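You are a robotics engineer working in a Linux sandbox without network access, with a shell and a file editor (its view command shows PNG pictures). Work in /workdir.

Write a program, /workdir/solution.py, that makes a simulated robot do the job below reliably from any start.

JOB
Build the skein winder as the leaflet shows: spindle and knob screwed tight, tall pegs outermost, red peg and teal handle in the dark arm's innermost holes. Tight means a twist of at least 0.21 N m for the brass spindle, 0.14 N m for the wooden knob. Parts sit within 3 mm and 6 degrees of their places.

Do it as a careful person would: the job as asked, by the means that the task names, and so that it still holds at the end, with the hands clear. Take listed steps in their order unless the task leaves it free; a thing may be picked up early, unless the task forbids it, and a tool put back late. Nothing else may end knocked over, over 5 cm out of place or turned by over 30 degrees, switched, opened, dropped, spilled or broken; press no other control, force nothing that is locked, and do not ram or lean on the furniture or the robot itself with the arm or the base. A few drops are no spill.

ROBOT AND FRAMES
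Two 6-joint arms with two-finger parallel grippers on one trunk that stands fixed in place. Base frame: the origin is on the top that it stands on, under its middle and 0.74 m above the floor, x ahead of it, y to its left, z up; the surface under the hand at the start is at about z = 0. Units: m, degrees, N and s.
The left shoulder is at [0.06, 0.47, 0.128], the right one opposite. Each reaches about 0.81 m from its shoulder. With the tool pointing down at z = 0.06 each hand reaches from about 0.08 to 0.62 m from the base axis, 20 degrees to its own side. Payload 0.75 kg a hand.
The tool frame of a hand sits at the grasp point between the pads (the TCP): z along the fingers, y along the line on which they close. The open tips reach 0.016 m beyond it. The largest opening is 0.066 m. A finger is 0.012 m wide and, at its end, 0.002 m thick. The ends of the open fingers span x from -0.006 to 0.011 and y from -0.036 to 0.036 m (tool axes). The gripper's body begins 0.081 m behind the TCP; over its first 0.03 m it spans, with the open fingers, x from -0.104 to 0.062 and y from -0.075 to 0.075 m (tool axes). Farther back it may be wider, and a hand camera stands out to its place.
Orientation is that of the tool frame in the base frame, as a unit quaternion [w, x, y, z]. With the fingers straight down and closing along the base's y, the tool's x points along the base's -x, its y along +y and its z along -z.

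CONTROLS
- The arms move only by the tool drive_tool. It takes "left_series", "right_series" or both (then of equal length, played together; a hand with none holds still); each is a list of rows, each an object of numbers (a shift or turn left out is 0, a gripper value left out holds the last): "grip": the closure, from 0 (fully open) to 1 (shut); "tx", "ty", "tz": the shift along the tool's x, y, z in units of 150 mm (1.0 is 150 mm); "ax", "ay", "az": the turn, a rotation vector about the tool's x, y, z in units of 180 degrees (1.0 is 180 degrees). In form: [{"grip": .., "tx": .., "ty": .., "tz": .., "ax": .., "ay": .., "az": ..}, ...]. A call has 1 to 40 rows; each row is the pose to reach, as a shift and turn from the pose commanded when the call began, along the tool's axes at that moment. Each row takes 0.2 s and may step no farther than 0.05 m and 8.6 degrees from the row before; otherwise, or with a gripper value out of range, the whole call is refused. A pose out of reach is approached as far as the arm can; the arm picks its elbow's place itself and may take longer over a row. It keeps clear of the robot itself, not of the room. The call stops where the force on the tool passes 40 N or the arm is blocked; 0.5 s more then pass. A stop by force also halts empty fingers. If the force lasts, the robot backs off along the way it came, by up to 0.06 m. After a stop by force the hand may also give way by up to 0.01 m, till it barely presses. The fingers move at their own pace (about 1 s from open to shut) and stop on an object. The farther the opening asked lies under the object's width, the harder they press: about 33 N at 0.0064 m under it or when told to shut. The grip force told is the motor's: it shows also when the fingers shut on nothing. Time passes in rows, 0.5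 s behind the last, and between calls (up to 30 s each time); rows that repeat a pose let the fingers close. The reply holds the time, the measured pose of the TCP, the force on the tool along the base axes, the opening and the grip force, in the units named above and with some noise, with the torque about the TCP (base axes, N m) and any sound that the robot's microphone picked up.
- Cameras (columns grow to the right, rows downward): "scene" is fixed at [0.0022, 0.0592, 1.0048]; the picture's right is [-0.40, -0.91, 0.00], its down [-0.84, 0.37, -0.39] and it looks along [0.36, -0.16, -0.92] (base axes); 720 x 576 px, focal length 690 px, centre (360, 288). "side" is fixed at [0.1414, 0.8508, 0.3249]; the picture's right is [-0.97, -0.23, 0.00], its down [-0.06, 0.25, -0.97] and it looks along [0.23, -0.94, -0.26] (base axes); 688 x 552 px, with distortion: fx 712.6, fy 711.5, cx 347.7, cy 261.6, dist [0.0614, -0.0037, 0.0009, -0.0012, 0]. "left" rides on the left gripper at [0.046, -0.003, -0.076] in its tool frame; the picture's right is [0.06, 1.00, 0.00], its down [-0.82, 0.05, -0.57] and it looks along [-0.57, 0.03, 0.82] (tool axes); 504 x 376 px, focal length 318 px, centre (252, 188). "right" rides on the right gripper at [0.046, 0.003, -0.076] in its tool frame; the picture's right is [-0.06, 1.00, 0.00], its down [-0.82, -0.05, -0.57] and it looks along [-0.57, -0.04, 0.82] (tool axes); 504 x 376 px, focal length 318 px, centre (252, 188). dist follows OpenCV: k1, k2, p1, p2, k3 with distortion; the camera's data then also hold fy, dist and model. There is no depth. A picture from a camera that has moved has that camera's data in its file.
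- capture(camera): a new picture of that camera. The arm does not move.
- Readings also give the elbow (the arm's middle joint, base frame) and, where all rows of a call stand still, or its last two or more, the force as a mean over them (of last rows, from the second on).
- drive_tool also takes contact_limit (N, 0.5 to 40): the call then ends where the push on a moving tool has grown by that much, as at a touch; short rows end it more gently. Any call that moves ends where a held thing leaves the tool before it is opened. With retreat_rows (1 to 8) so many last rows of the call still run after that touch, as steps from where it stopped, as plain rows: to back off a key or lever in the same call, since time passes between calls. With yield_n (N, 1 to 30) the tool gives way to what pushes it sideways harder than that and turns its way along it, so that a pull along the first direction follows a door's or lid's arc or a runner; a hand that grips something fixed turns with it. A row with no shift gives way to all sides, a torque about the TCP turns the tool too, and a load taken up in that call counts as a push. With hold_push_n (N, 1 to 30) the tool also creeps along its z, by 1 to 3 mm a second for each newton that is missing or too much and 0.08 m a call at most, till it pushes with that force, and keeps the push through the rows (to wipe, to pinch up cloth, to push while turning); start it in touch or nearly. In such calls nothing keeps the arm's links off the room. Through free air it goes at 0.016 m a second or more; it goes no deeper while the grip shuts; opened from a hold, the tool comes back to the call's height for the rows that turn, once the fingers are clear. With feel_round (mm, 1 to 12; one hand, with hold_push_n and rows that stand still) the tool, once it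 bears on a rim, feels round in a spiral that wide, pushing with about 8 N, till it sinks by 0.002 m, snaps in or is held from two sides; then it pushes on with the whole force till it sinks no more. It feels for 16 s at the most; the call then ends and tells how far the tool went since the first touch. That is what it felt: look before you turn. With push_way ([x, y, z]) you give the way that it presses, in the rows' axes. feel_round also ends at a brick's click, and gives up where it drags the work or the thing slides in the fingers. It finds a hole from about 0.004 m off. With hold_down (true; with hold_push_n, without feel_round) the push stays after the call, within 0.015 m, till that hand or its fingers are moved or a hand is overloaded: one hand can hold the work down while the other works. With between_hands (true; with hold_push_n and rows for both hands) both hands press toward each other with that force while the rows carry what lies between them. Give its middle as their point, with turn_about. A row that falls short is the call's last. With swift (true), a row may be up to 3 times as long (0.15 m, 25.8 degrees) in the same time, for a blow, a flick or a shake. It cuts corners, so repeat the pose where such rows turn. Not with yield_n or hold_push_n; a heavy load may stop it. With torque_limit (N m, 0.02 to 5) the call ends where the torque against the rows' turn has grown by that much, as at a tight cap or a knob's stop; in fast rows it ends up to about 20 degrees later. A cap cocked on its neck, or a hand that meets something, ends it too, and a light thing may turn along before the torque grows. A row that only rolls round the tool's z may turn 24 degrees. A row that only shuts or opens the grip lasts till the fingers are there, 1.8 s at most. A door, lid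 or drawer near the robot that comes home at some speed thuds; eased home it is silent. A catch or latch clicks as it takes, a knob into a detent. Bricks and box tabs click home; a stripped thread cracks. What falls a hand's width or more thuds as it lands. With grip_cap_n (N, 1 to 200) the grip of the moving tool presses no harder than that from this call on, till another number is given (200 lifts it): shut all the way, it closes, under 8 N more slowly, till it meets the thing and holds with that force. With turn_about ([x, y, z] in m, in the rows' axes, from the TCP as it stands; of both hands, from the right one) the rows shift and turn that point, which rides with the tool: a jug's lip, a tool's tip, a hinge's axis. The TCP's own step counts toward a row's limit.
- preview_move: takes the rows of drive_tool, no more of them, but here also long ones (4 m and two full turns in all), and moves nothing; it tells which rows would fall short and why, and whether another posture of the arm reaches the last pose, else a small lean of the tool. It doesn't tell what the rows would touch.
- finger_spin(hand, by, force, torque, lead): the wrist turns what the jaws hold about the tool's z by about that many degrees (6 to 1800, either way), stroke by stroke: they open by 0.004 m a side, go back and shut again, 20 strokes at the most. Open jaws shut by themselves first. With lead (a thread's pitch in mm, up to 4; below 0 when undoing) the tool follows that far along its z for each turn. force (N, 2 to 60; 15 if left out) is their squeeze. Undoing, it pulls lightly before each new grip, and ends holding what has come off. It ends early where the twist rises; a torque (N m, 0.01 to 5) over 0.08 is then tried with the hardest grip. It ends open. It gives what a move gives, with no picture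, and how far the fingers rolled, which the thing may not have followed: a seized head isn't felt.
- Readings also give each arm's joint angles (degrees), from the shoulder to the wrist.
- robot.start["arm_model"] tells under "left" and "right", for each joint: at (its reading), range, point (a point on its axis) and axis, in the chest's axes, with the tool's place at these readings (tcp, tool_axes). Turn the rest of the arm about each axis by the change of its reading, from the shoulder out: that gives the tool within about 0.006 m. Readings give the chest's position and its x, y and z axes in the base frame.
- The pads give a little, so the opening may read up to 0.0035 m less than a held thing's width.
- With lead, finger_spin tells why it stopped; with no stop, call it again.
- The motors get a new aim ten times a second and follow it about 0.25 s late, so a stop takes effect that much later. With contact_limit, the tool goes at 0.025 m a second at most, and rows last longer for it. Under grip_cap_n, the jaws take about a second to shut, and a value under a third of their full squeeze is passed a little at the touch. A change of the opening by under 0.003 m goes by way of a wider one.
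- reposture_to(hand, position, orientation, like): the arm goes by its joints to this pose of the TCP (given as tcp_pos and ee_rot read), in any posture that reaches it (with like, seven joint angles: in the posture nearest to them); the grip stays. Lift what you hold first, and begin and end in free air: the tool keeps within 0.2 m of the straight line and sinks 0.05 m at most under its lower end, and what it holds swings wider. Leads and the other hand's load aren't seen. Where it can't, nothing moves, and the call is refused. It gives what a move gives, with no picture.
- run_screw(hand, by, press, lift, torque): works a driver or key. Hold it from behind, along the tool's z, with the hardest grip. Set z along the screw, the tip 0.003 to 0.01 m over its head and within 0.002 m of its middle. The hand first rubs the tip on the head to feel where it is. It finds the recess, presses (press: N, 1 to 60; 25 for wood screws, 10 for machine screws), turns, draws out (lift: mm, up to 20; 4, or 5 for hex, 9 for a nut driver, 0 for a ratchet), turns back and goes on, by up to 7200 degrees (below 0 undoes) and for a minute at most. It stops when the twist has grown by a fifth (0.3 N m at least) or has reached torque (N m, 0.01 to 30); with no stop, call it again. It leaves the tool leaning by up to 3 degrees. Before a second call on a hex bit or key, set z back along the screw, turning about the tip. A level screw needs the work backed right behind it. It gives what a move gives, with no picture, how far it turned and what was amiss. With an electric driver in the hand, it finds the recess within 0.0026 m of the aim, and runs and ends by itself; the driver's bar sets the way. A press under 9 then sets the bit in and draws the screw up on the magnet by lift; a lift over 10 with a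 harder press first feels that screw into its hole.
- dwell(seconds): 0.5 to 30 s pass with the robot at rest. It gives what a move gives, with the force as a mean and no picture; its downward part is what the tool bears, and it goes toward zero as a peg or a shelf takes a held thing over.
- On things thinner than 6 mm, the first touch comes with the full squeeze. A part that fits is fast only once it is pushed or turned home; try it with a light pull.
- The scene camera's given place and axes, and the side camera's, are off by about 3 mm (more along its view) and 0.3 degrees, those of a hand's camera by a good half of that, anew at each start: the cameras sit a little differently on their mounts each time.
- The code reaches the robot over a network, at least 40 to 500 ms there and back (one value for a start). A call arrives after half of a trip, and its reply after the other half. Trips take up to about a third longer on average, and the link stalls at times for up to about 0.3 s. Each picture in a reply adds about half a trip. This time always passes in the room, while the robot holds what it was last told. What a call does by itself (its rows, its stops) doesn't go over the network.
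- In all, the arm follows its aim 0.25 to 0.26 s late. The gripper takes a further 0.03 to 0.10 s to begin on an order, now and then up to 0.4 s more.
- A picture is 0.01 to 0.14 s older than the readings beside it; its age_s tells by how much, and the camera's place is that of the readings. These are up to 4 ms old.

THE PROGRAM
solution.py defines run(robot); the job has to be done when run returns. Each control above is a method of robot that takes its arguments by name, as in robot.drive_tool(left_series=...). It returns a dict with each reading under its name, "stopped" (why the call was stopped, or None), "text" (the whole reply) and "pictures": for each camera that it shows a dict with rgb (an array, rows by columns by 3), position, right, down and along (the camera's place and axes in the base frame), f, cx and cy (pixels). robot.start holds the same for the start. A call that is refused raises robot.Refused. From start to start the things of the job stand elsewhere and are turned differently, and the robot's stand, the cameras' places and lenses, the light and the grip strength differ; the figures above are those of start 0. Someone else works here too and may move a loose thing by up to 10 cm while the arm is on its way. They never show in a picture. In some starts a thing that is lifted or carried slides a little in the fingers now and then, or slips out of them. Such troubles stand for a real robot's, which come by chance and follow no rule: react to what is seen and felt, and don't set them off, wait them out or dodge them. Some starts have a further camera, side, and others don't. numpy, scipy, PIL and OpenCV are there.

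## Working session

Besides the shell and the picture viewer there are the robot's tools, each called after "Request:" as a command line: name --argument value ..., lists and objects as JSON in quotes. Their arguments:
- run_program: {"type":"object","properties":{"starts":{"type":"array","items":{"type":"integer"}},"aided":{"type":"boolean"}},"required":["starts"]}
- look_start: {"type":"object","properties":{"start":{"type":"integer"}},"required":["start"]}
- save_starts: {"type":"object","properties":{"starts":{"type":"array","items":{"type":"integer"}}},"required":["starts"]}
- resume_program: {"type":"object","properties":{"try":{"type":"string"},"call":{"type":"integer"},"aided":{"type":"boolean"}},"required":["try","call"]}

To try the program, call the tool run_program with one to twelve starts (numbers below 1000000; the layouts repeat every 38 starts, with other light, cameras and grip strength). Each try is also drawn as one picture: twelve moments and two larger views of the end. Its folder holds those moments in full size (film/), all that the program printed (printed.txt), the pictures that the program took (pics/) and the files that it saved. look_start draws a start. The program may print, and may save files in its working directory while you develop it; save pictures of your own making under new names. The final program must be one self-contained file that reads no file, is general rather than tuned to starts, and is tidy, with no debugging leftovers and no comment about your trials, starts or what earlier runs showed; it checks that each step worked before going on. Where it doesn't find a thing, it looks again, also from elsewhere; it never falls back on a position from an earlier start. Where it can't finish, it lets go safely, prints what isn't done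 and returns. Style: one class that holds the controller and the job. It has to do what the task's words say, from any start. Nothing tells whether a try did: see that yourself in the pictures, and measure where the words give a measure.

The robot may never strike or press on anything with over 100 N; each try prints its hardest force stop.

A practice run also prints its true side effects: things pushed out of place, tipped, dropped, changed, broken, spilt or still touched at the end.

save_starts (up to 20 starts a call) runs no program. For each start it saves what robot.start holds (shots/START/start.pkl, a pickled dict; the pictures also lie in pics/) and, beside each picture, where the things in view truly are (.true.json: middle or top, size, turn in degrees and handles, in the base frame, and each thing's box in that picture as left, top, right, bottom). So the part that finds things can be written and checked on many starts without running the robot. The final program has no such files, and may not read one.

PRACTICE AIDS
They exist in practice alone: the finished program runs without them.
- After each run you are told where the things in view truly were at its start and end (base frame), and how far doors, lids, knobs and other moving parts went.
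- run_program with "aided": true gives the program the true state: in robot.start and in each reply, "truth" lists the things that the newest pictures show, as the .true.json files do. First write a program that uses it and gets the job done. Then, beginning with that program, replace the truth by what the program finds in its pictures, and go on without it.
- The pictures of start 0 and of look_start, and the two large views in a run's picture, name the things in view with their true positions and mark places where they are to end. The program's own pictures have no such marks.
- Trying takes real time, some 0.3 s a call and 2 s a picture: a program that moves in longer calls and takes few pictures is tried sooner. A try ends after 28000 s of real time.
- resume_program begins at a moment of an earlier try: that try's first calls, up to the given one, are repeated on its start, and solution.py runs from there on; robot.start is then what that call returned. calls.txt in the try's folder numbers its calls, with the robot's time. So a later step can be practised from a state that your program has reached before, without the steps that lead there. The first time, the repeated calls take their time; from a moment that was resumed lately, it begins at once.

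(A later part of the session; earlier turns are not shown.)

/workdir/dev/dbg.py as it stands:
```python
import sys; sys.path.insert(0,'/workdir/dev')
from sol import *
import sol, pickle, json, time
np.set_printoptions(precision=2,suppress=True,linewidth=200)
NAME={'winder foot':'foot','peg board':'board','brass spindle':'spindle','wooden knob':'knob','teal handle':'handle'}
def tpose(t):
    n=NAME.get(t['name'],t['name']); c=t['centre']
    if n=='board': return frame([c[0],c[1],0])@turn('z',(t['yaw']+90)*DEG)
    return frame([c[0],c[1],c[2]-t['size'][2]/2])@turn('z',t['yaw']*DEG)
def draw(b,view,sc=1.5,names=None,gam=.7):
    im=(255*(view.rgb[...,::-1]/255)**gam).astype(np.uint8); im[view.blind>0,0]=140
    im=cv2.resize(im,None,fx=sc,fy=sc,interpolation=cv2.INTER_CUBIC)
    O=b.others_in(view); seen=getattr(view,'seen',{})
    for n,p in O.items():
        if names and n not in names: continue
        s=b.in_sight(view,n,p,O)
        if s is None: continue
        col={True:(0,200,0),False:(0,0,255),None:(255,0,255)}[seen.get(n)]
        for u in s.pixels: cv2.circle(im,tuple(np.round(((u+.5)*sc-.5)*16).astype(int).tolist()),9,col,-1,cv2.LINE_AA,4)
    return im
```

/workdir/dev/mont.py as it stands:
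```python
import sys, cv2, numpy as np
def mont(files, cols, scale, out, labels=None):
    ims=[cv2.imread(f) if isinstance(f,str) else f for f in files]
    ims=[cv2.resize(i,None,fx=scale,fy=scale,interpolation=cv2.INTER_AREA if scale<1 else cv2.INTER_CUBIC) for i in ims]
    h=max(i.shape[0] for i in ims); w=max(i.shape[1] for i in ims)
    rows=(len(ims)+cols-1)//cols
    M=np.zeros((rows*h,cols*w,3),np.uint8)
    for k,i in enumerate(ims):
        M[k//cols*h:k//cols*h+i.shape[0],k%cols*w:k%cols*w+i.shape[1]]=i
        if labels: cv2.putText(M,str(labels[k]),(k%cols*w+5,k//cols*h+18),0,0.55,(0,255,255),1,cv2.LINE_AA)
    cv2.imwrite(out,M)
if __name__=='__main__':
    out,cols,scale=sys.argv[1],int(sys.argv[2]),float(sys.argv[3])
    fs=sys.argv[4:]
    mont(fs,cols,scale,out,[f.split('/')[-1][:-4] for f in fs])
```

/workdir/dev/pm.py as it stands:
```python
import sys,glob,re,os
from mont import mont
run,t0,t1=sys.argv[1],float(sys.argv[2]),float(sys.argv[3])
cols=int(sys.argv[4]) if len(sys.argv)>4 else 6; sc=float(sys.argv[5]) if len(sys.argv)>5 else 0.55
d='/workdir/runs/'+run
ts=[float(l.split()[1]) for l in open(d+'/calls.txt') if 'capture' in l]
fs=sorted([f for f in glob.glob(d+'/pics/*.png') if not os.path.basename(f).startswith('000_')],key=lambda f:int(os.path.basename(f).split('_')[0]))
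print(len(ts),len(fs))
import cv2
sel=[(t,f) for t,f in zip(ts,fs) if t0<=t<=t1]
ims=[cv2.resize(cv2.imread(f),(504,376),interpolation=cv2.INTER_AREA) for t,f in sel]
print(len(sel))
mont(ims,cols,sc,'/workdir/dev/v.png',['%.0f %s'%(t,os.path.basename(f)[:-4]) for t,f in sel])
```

View /workdir/dev/v1088.png

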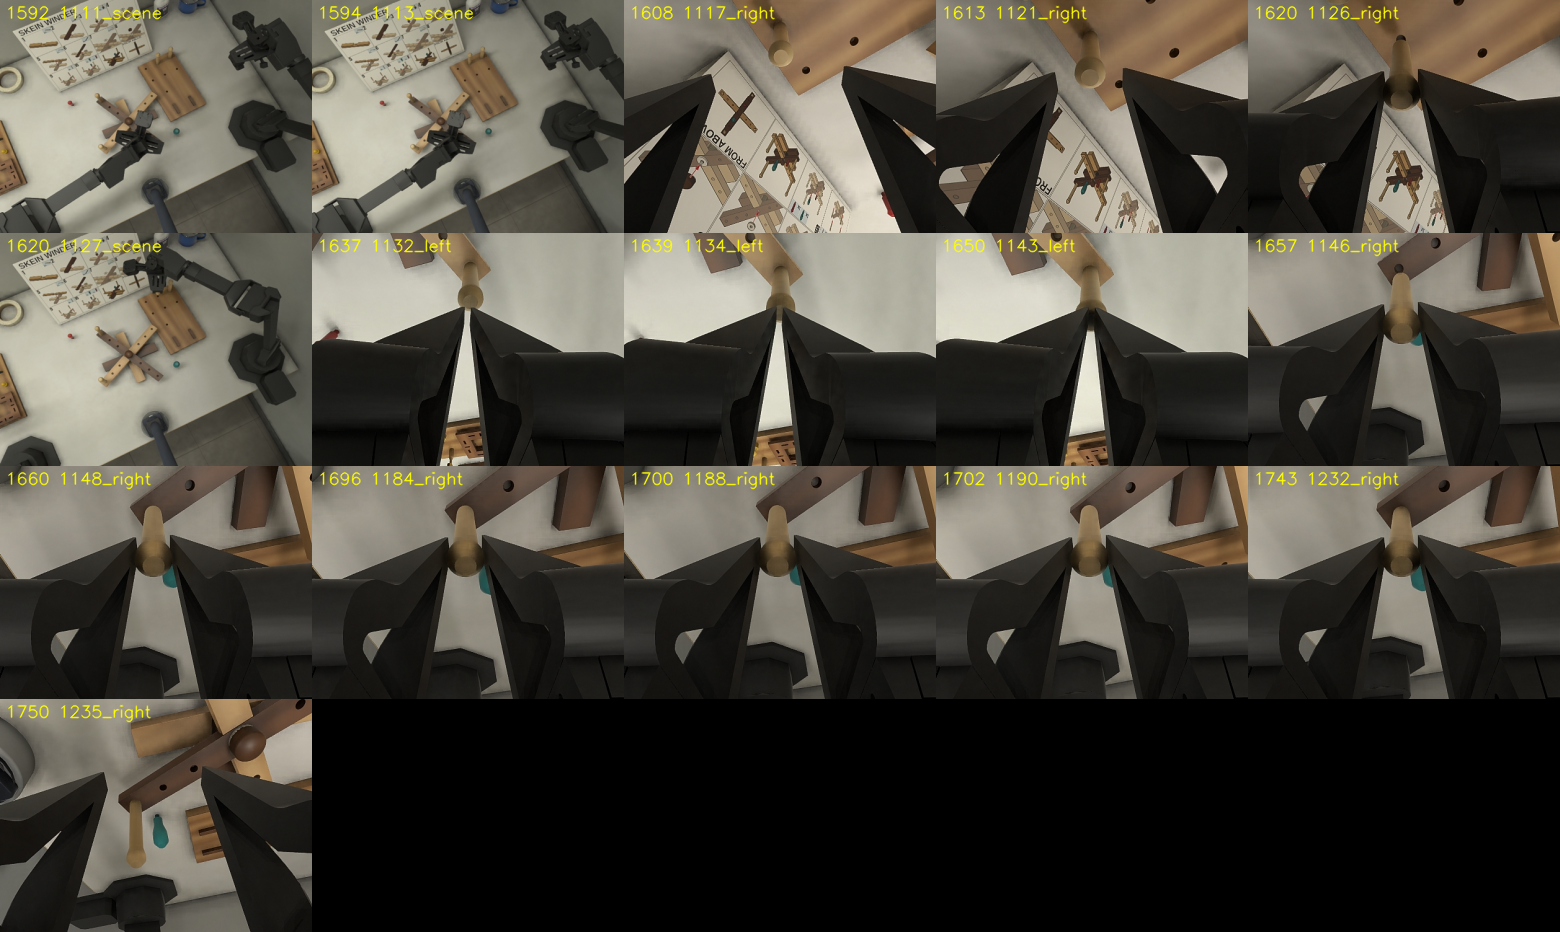

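View /workdir/dev/v1098.png

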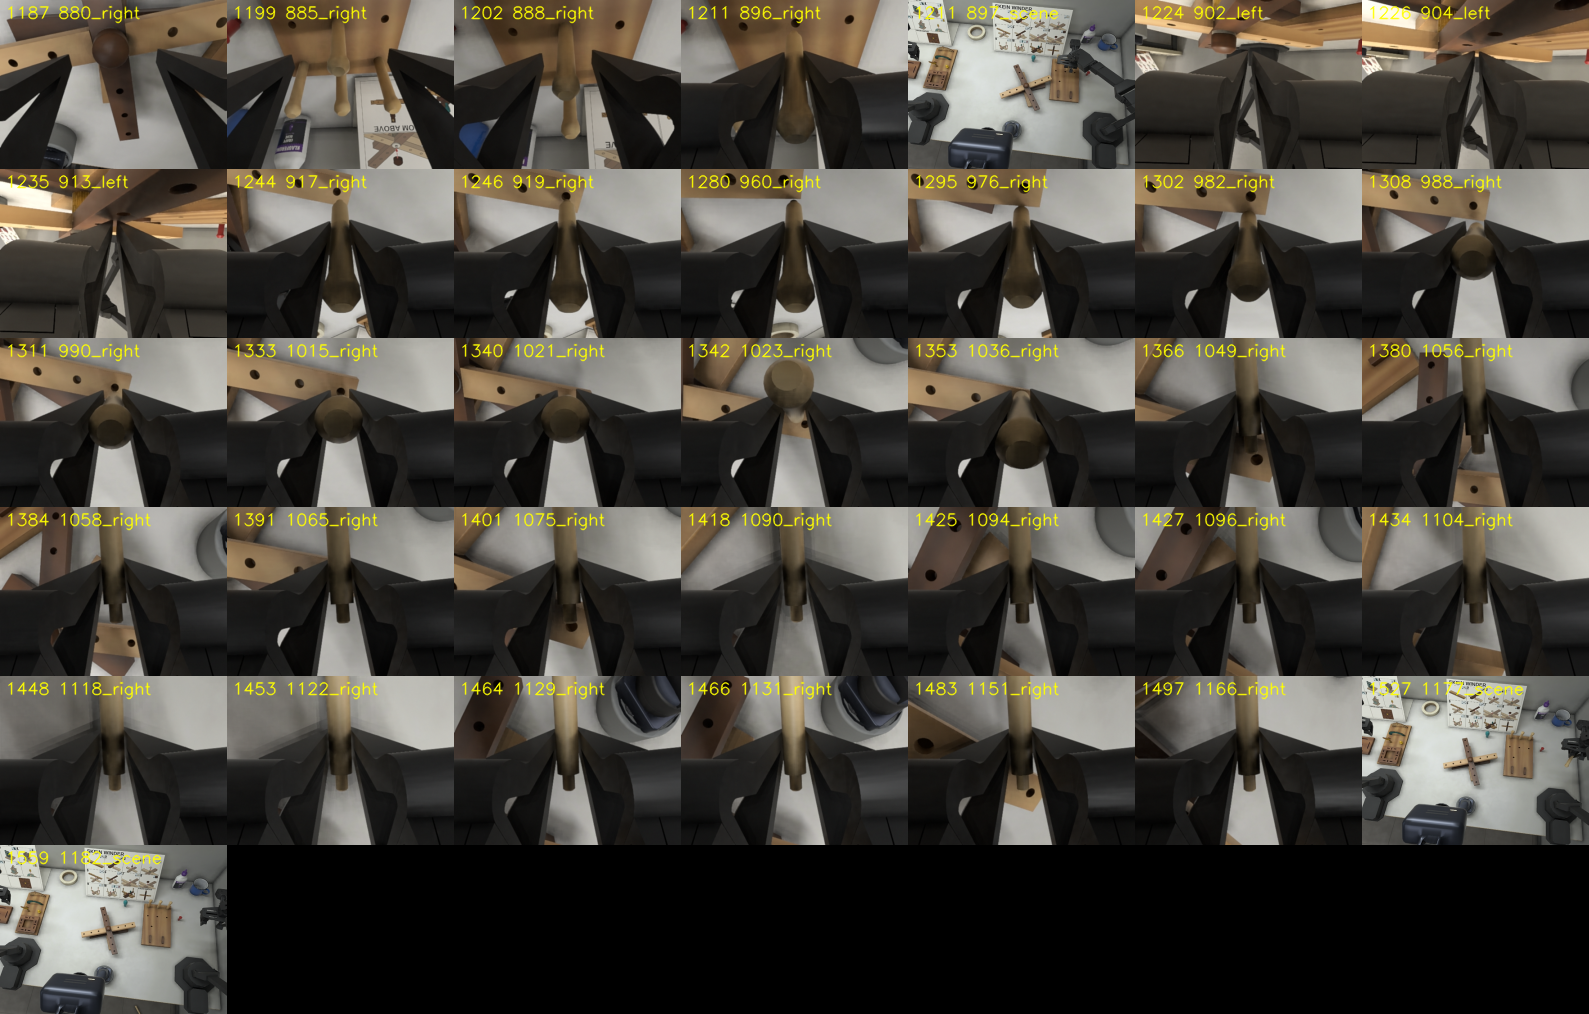

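```bash
cd /workdir/dev; python3 pm.py 047_start1098 1211 1312 4 0.78; cp v.png v1098.png;  python3 pm.py 047_start1079 1585 1770 6 0.52; cp v.png v1079.png; python3 pm.py 047_start1079 1770 2200 9 0.35; cp v.png v1079b.png; python3 pm.py 047_start1083 2020 2240 7 0.45; cp v.png v1083.png; cat harness.py; cat /workdir/runs/047_start1088/pics/1235_right.json; ls /workdir/runs/046_start1046/*.pkl
```

```text
223 223
11
303 303
28
303 303
57
272 272
30
from dbg import *
import os, traceback
class Proxy:
    def __init__(s,r,n=0): s._r=r; s.start=r.start; s.Refused=r.Refused; s.n=n; s.truth={}; s.f=open('calls.log','w'); s.last=None
    def __getattr__(s,k):
        def f(**kw):
            s.n+=1; r=getattr(s._r,k)(**kw); s.last=r
            if r.get('t',0)>3000: raise TimeoutError('cap')
            T=r.get('truth') or []
            if T:
                cur={}
                for t in T: cur.setdefault(t['name'],[]).append((*np.round(np.array(t['centre'])*1000).astype(int).tolist(),t.get('yaw'),t.get('tilt')))
                ch={n:v for n,v in cur.items() if s.truth.get(n)!=v}; s.truth.update(cur)
                if ch:
                    with open('truth.log','a') as f: print(s.n,' '.join(f'{n}:{v}' for n,v in ch.items()),file=f)
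            m=[l for l in r.get('text','').split('\n') if l.startswith('heard') or 'leant' in l]
            if m:
                with open('log.txt','a') as f: print(s.n,'MSG',*m,file=f)
            a={x:(len(v) if x.endswith('series') else v) for x,v in kw.items()}
            s.f.write(f"{s.n} {k} {a} :: {r.get('text','')[:1500] if k!='capture' else ''}\n"); s.f.flush()
            return r
        return f
class Dev(WinderBuilder):
    def log(s,*a):
        with open('log.txt','a') as f: print(s.robot.n,*a,file=f)
    def noted(s,view,name,fit):
        if not hasattr(view,'fits'): view.fits={}
        if fit is not None and name in s.nodes and not s.nodes[name].lost: fit.sur=s.surprise(view.camera,name,fit)
        view.fits[name]=fit
    def look(s,camera):
        before={n:s.pose(n) for n in s.parts()}; t0=s.pose(camera if camera=='scene' else camera+' tool')
        v=super().look(camera); d=(s.pose(camera if camera=='scene' else camera+' tool')-t0)[:3,3]/MM
        s.log('LOOK',camera,d.round(1),' '.join(f"{n[:2]+n[-1]}{'' if v.seen.get(n) else '!' if v.seen.get(n) is False else '?'}:{f.score:.2f}/{getattr(f,'sur',0):.0f}/c{f.colour*10:.0f}" for n,f in getattr(v,'fits',{}).items() if f))
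        cv2.imwrite(f'o_{s.robot.n:04d}_{camera}.jpg',draw(s,v,1 if camera=='scene' else 1.5))
        return v
    def settle(s,hand,goal,point=(0,0,0),within=.5*MM,height=1.5*MM,tries=10):
        n=s.robot.n; r=super().settle(hand,goal,point,within,height,tries); t=s.tool(hand)
        if within<2*MM: s.log(' settle',hand[0],s.robot.n-n,r,((apply(t,point)-apply(goal,point))/MM).round(1),(twist_of(inv(goal)@t)[3:]/DEG).round(1))
        return r
    def drive(s,hand,aims,**k):
        r=super().drive(hand,aims,**k)
        if not r: s.log('STOP',s.halted)
        return r
    def save(s,tag):
        d={k:v for k,v in s.__dict__.items() if k!='robot' and not callable(v)}; d['reply']={k:v for k,v in s.reply.items() if k!='pictures'}
        pickle.dump((s.robot.n,d),open(f'state_{tag}.pkl','wb'))
    @classmethod
    def load(c,robot,f):
        n,d=pickle.load(open(f,'rb')); s=c.__new__(c); s.__dict__.update(d); s.robot=Proxy(robot,n); return s
    def state(s,hand,tag=''):
        r=s.reply; n=s.arms[hand].holds
        s.log(tag,'F',r[hand+'_ft_force'],'T',r[hand+'_ft_torque'],'w',r[hand+'_gripper_width'],r[hand+'_finger_force'],'lag',((s.arms[hand].aim-s.arms[hand].reading)[:3,3]/MM).round(1),r['stopped'] or '')
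    def off(s,name,parent,place,tag=''):
        t=twist_of(s.offset_of(name,parent,place)); s.log(tag,name,'off',(t[:3]/MM).round(1),(t[3:]/DEG).round(1)); return t
    def text(s,tag=''):
        s.log(tag,' | '.join(l for l in s.reply['text'].split('\n') if not l.startswith(('left_','right_','chest','t:'))))
    def call(s,hand,fn,/,**k):
        s.digest(hand,getattr(s.robot,fn)(**k)); s.text(fn); s.state(hand)
    def step_note(s,tag,hand,step):
        r=s.reply; txt=''
        if step is not None:
            t=twist_of(inv(s.pose(step.on)@step.place@step.spin)@s.pose(step.part)); txt='%.1f %.1f z%.1f r%.0f %.0f %.0f'%(*t[:3]/MM,*t[3:]/DEG)
            if tag=='regripped': txt='z%.1f'%(t[2]/MM)
            txt+=' P%.0f'%s.arms[hand].push
        s.log('.',tag,txt)
    def plan_note(s,name,p,direct):
        g=p.grasp
        s.log('PART',name,p.hand[0],'held' if g is None else '%.0f z%.0f g%.0f'%(np.arccos(np.clip(-g[2,2],-1,1))/DEG*np.sign(-g[2,0]),g[2,3]/MM,(p.opening-2*SHAPES[name].side)/MM),'c%.1f'%p.cost,'' if direct else 'REST')
    def truth(s,*names):
        T={}
        for c in ('scene',):
            for i,t in enumerate(s.robot.capture(camera=c)['truth']): T[t['name'],i]=t
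        s.log('TRUE',[(k[-5:],t['centre'],t['yaw'],t['tilt']) for (k,i),t in T.items() if NAME.get(k,k) in names])
    watch=False
    def calm_note(s,n=3):
        last=None; worst=0
        for k in range(n+1):
            r=s.robot.dwell(seconds=0.5); T=[(t['yaw'],t['tilt']) for t in r.get('truth',[]) if t['name'] in ('tall peg','red peg','teal handle')]
            if last==T: break
            last=T; worst=max([worst]+[t[1] for t in T])
        else: k=99
        s.log('. CALM',k,worst); return k
    def install(s,step):
        super().install(step)
        if step.part in PEGS and s.watch:
            s.calm_note(1)
        s.log('DONE',step.part,'t=%.0f'%s.reply['t']); s.save(step.part.replace(' ','_'))
def guarded(body):
    def run(robot):
        b=Dev(Proxy(robot))
        try: body(b)
        except Exception as e:
            b.log('EXC',repr(e),' < '.join(f'{f.name}:{f.lineno}' for f in traceback.extract_tb(e.__traceback__)[::-1][:4])); b.save('exc')
    return run
def offline(path):
    n,d=pickle.load(open(path,'rb')); s=Dev.__new__(Dev); s.__dict__.update(d); s.robot=SimpleNamespace(n=n); return s
{"position": [0.2015, 0.0683, 0.2466], "right": [0.9772, -0.1904, 0.0942], "down": [-0.1978, -0.6536, 0.7305], "along": [-0.0776, -0.7325, -0.6763], "f": 317.7, "cx": 252.0, "cy": 188.0, "age_s": 0.056}/workdir/runs/046_start1046/state_cross_foot.pkl
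/workdir/runs/046_start1046/state_dark_arm.pkl
/workdir/runs/046_start1046/state_exc.pkl
/workdir/runs/046_start1046/state_first_washer.pkl
/workdir/runs/046_start1046/state_foot.pkl
/workdir/runs/046_start1046/state_pale_arm.pkl
/workdir/runs/046_start1046/state_spindle.pkl
```

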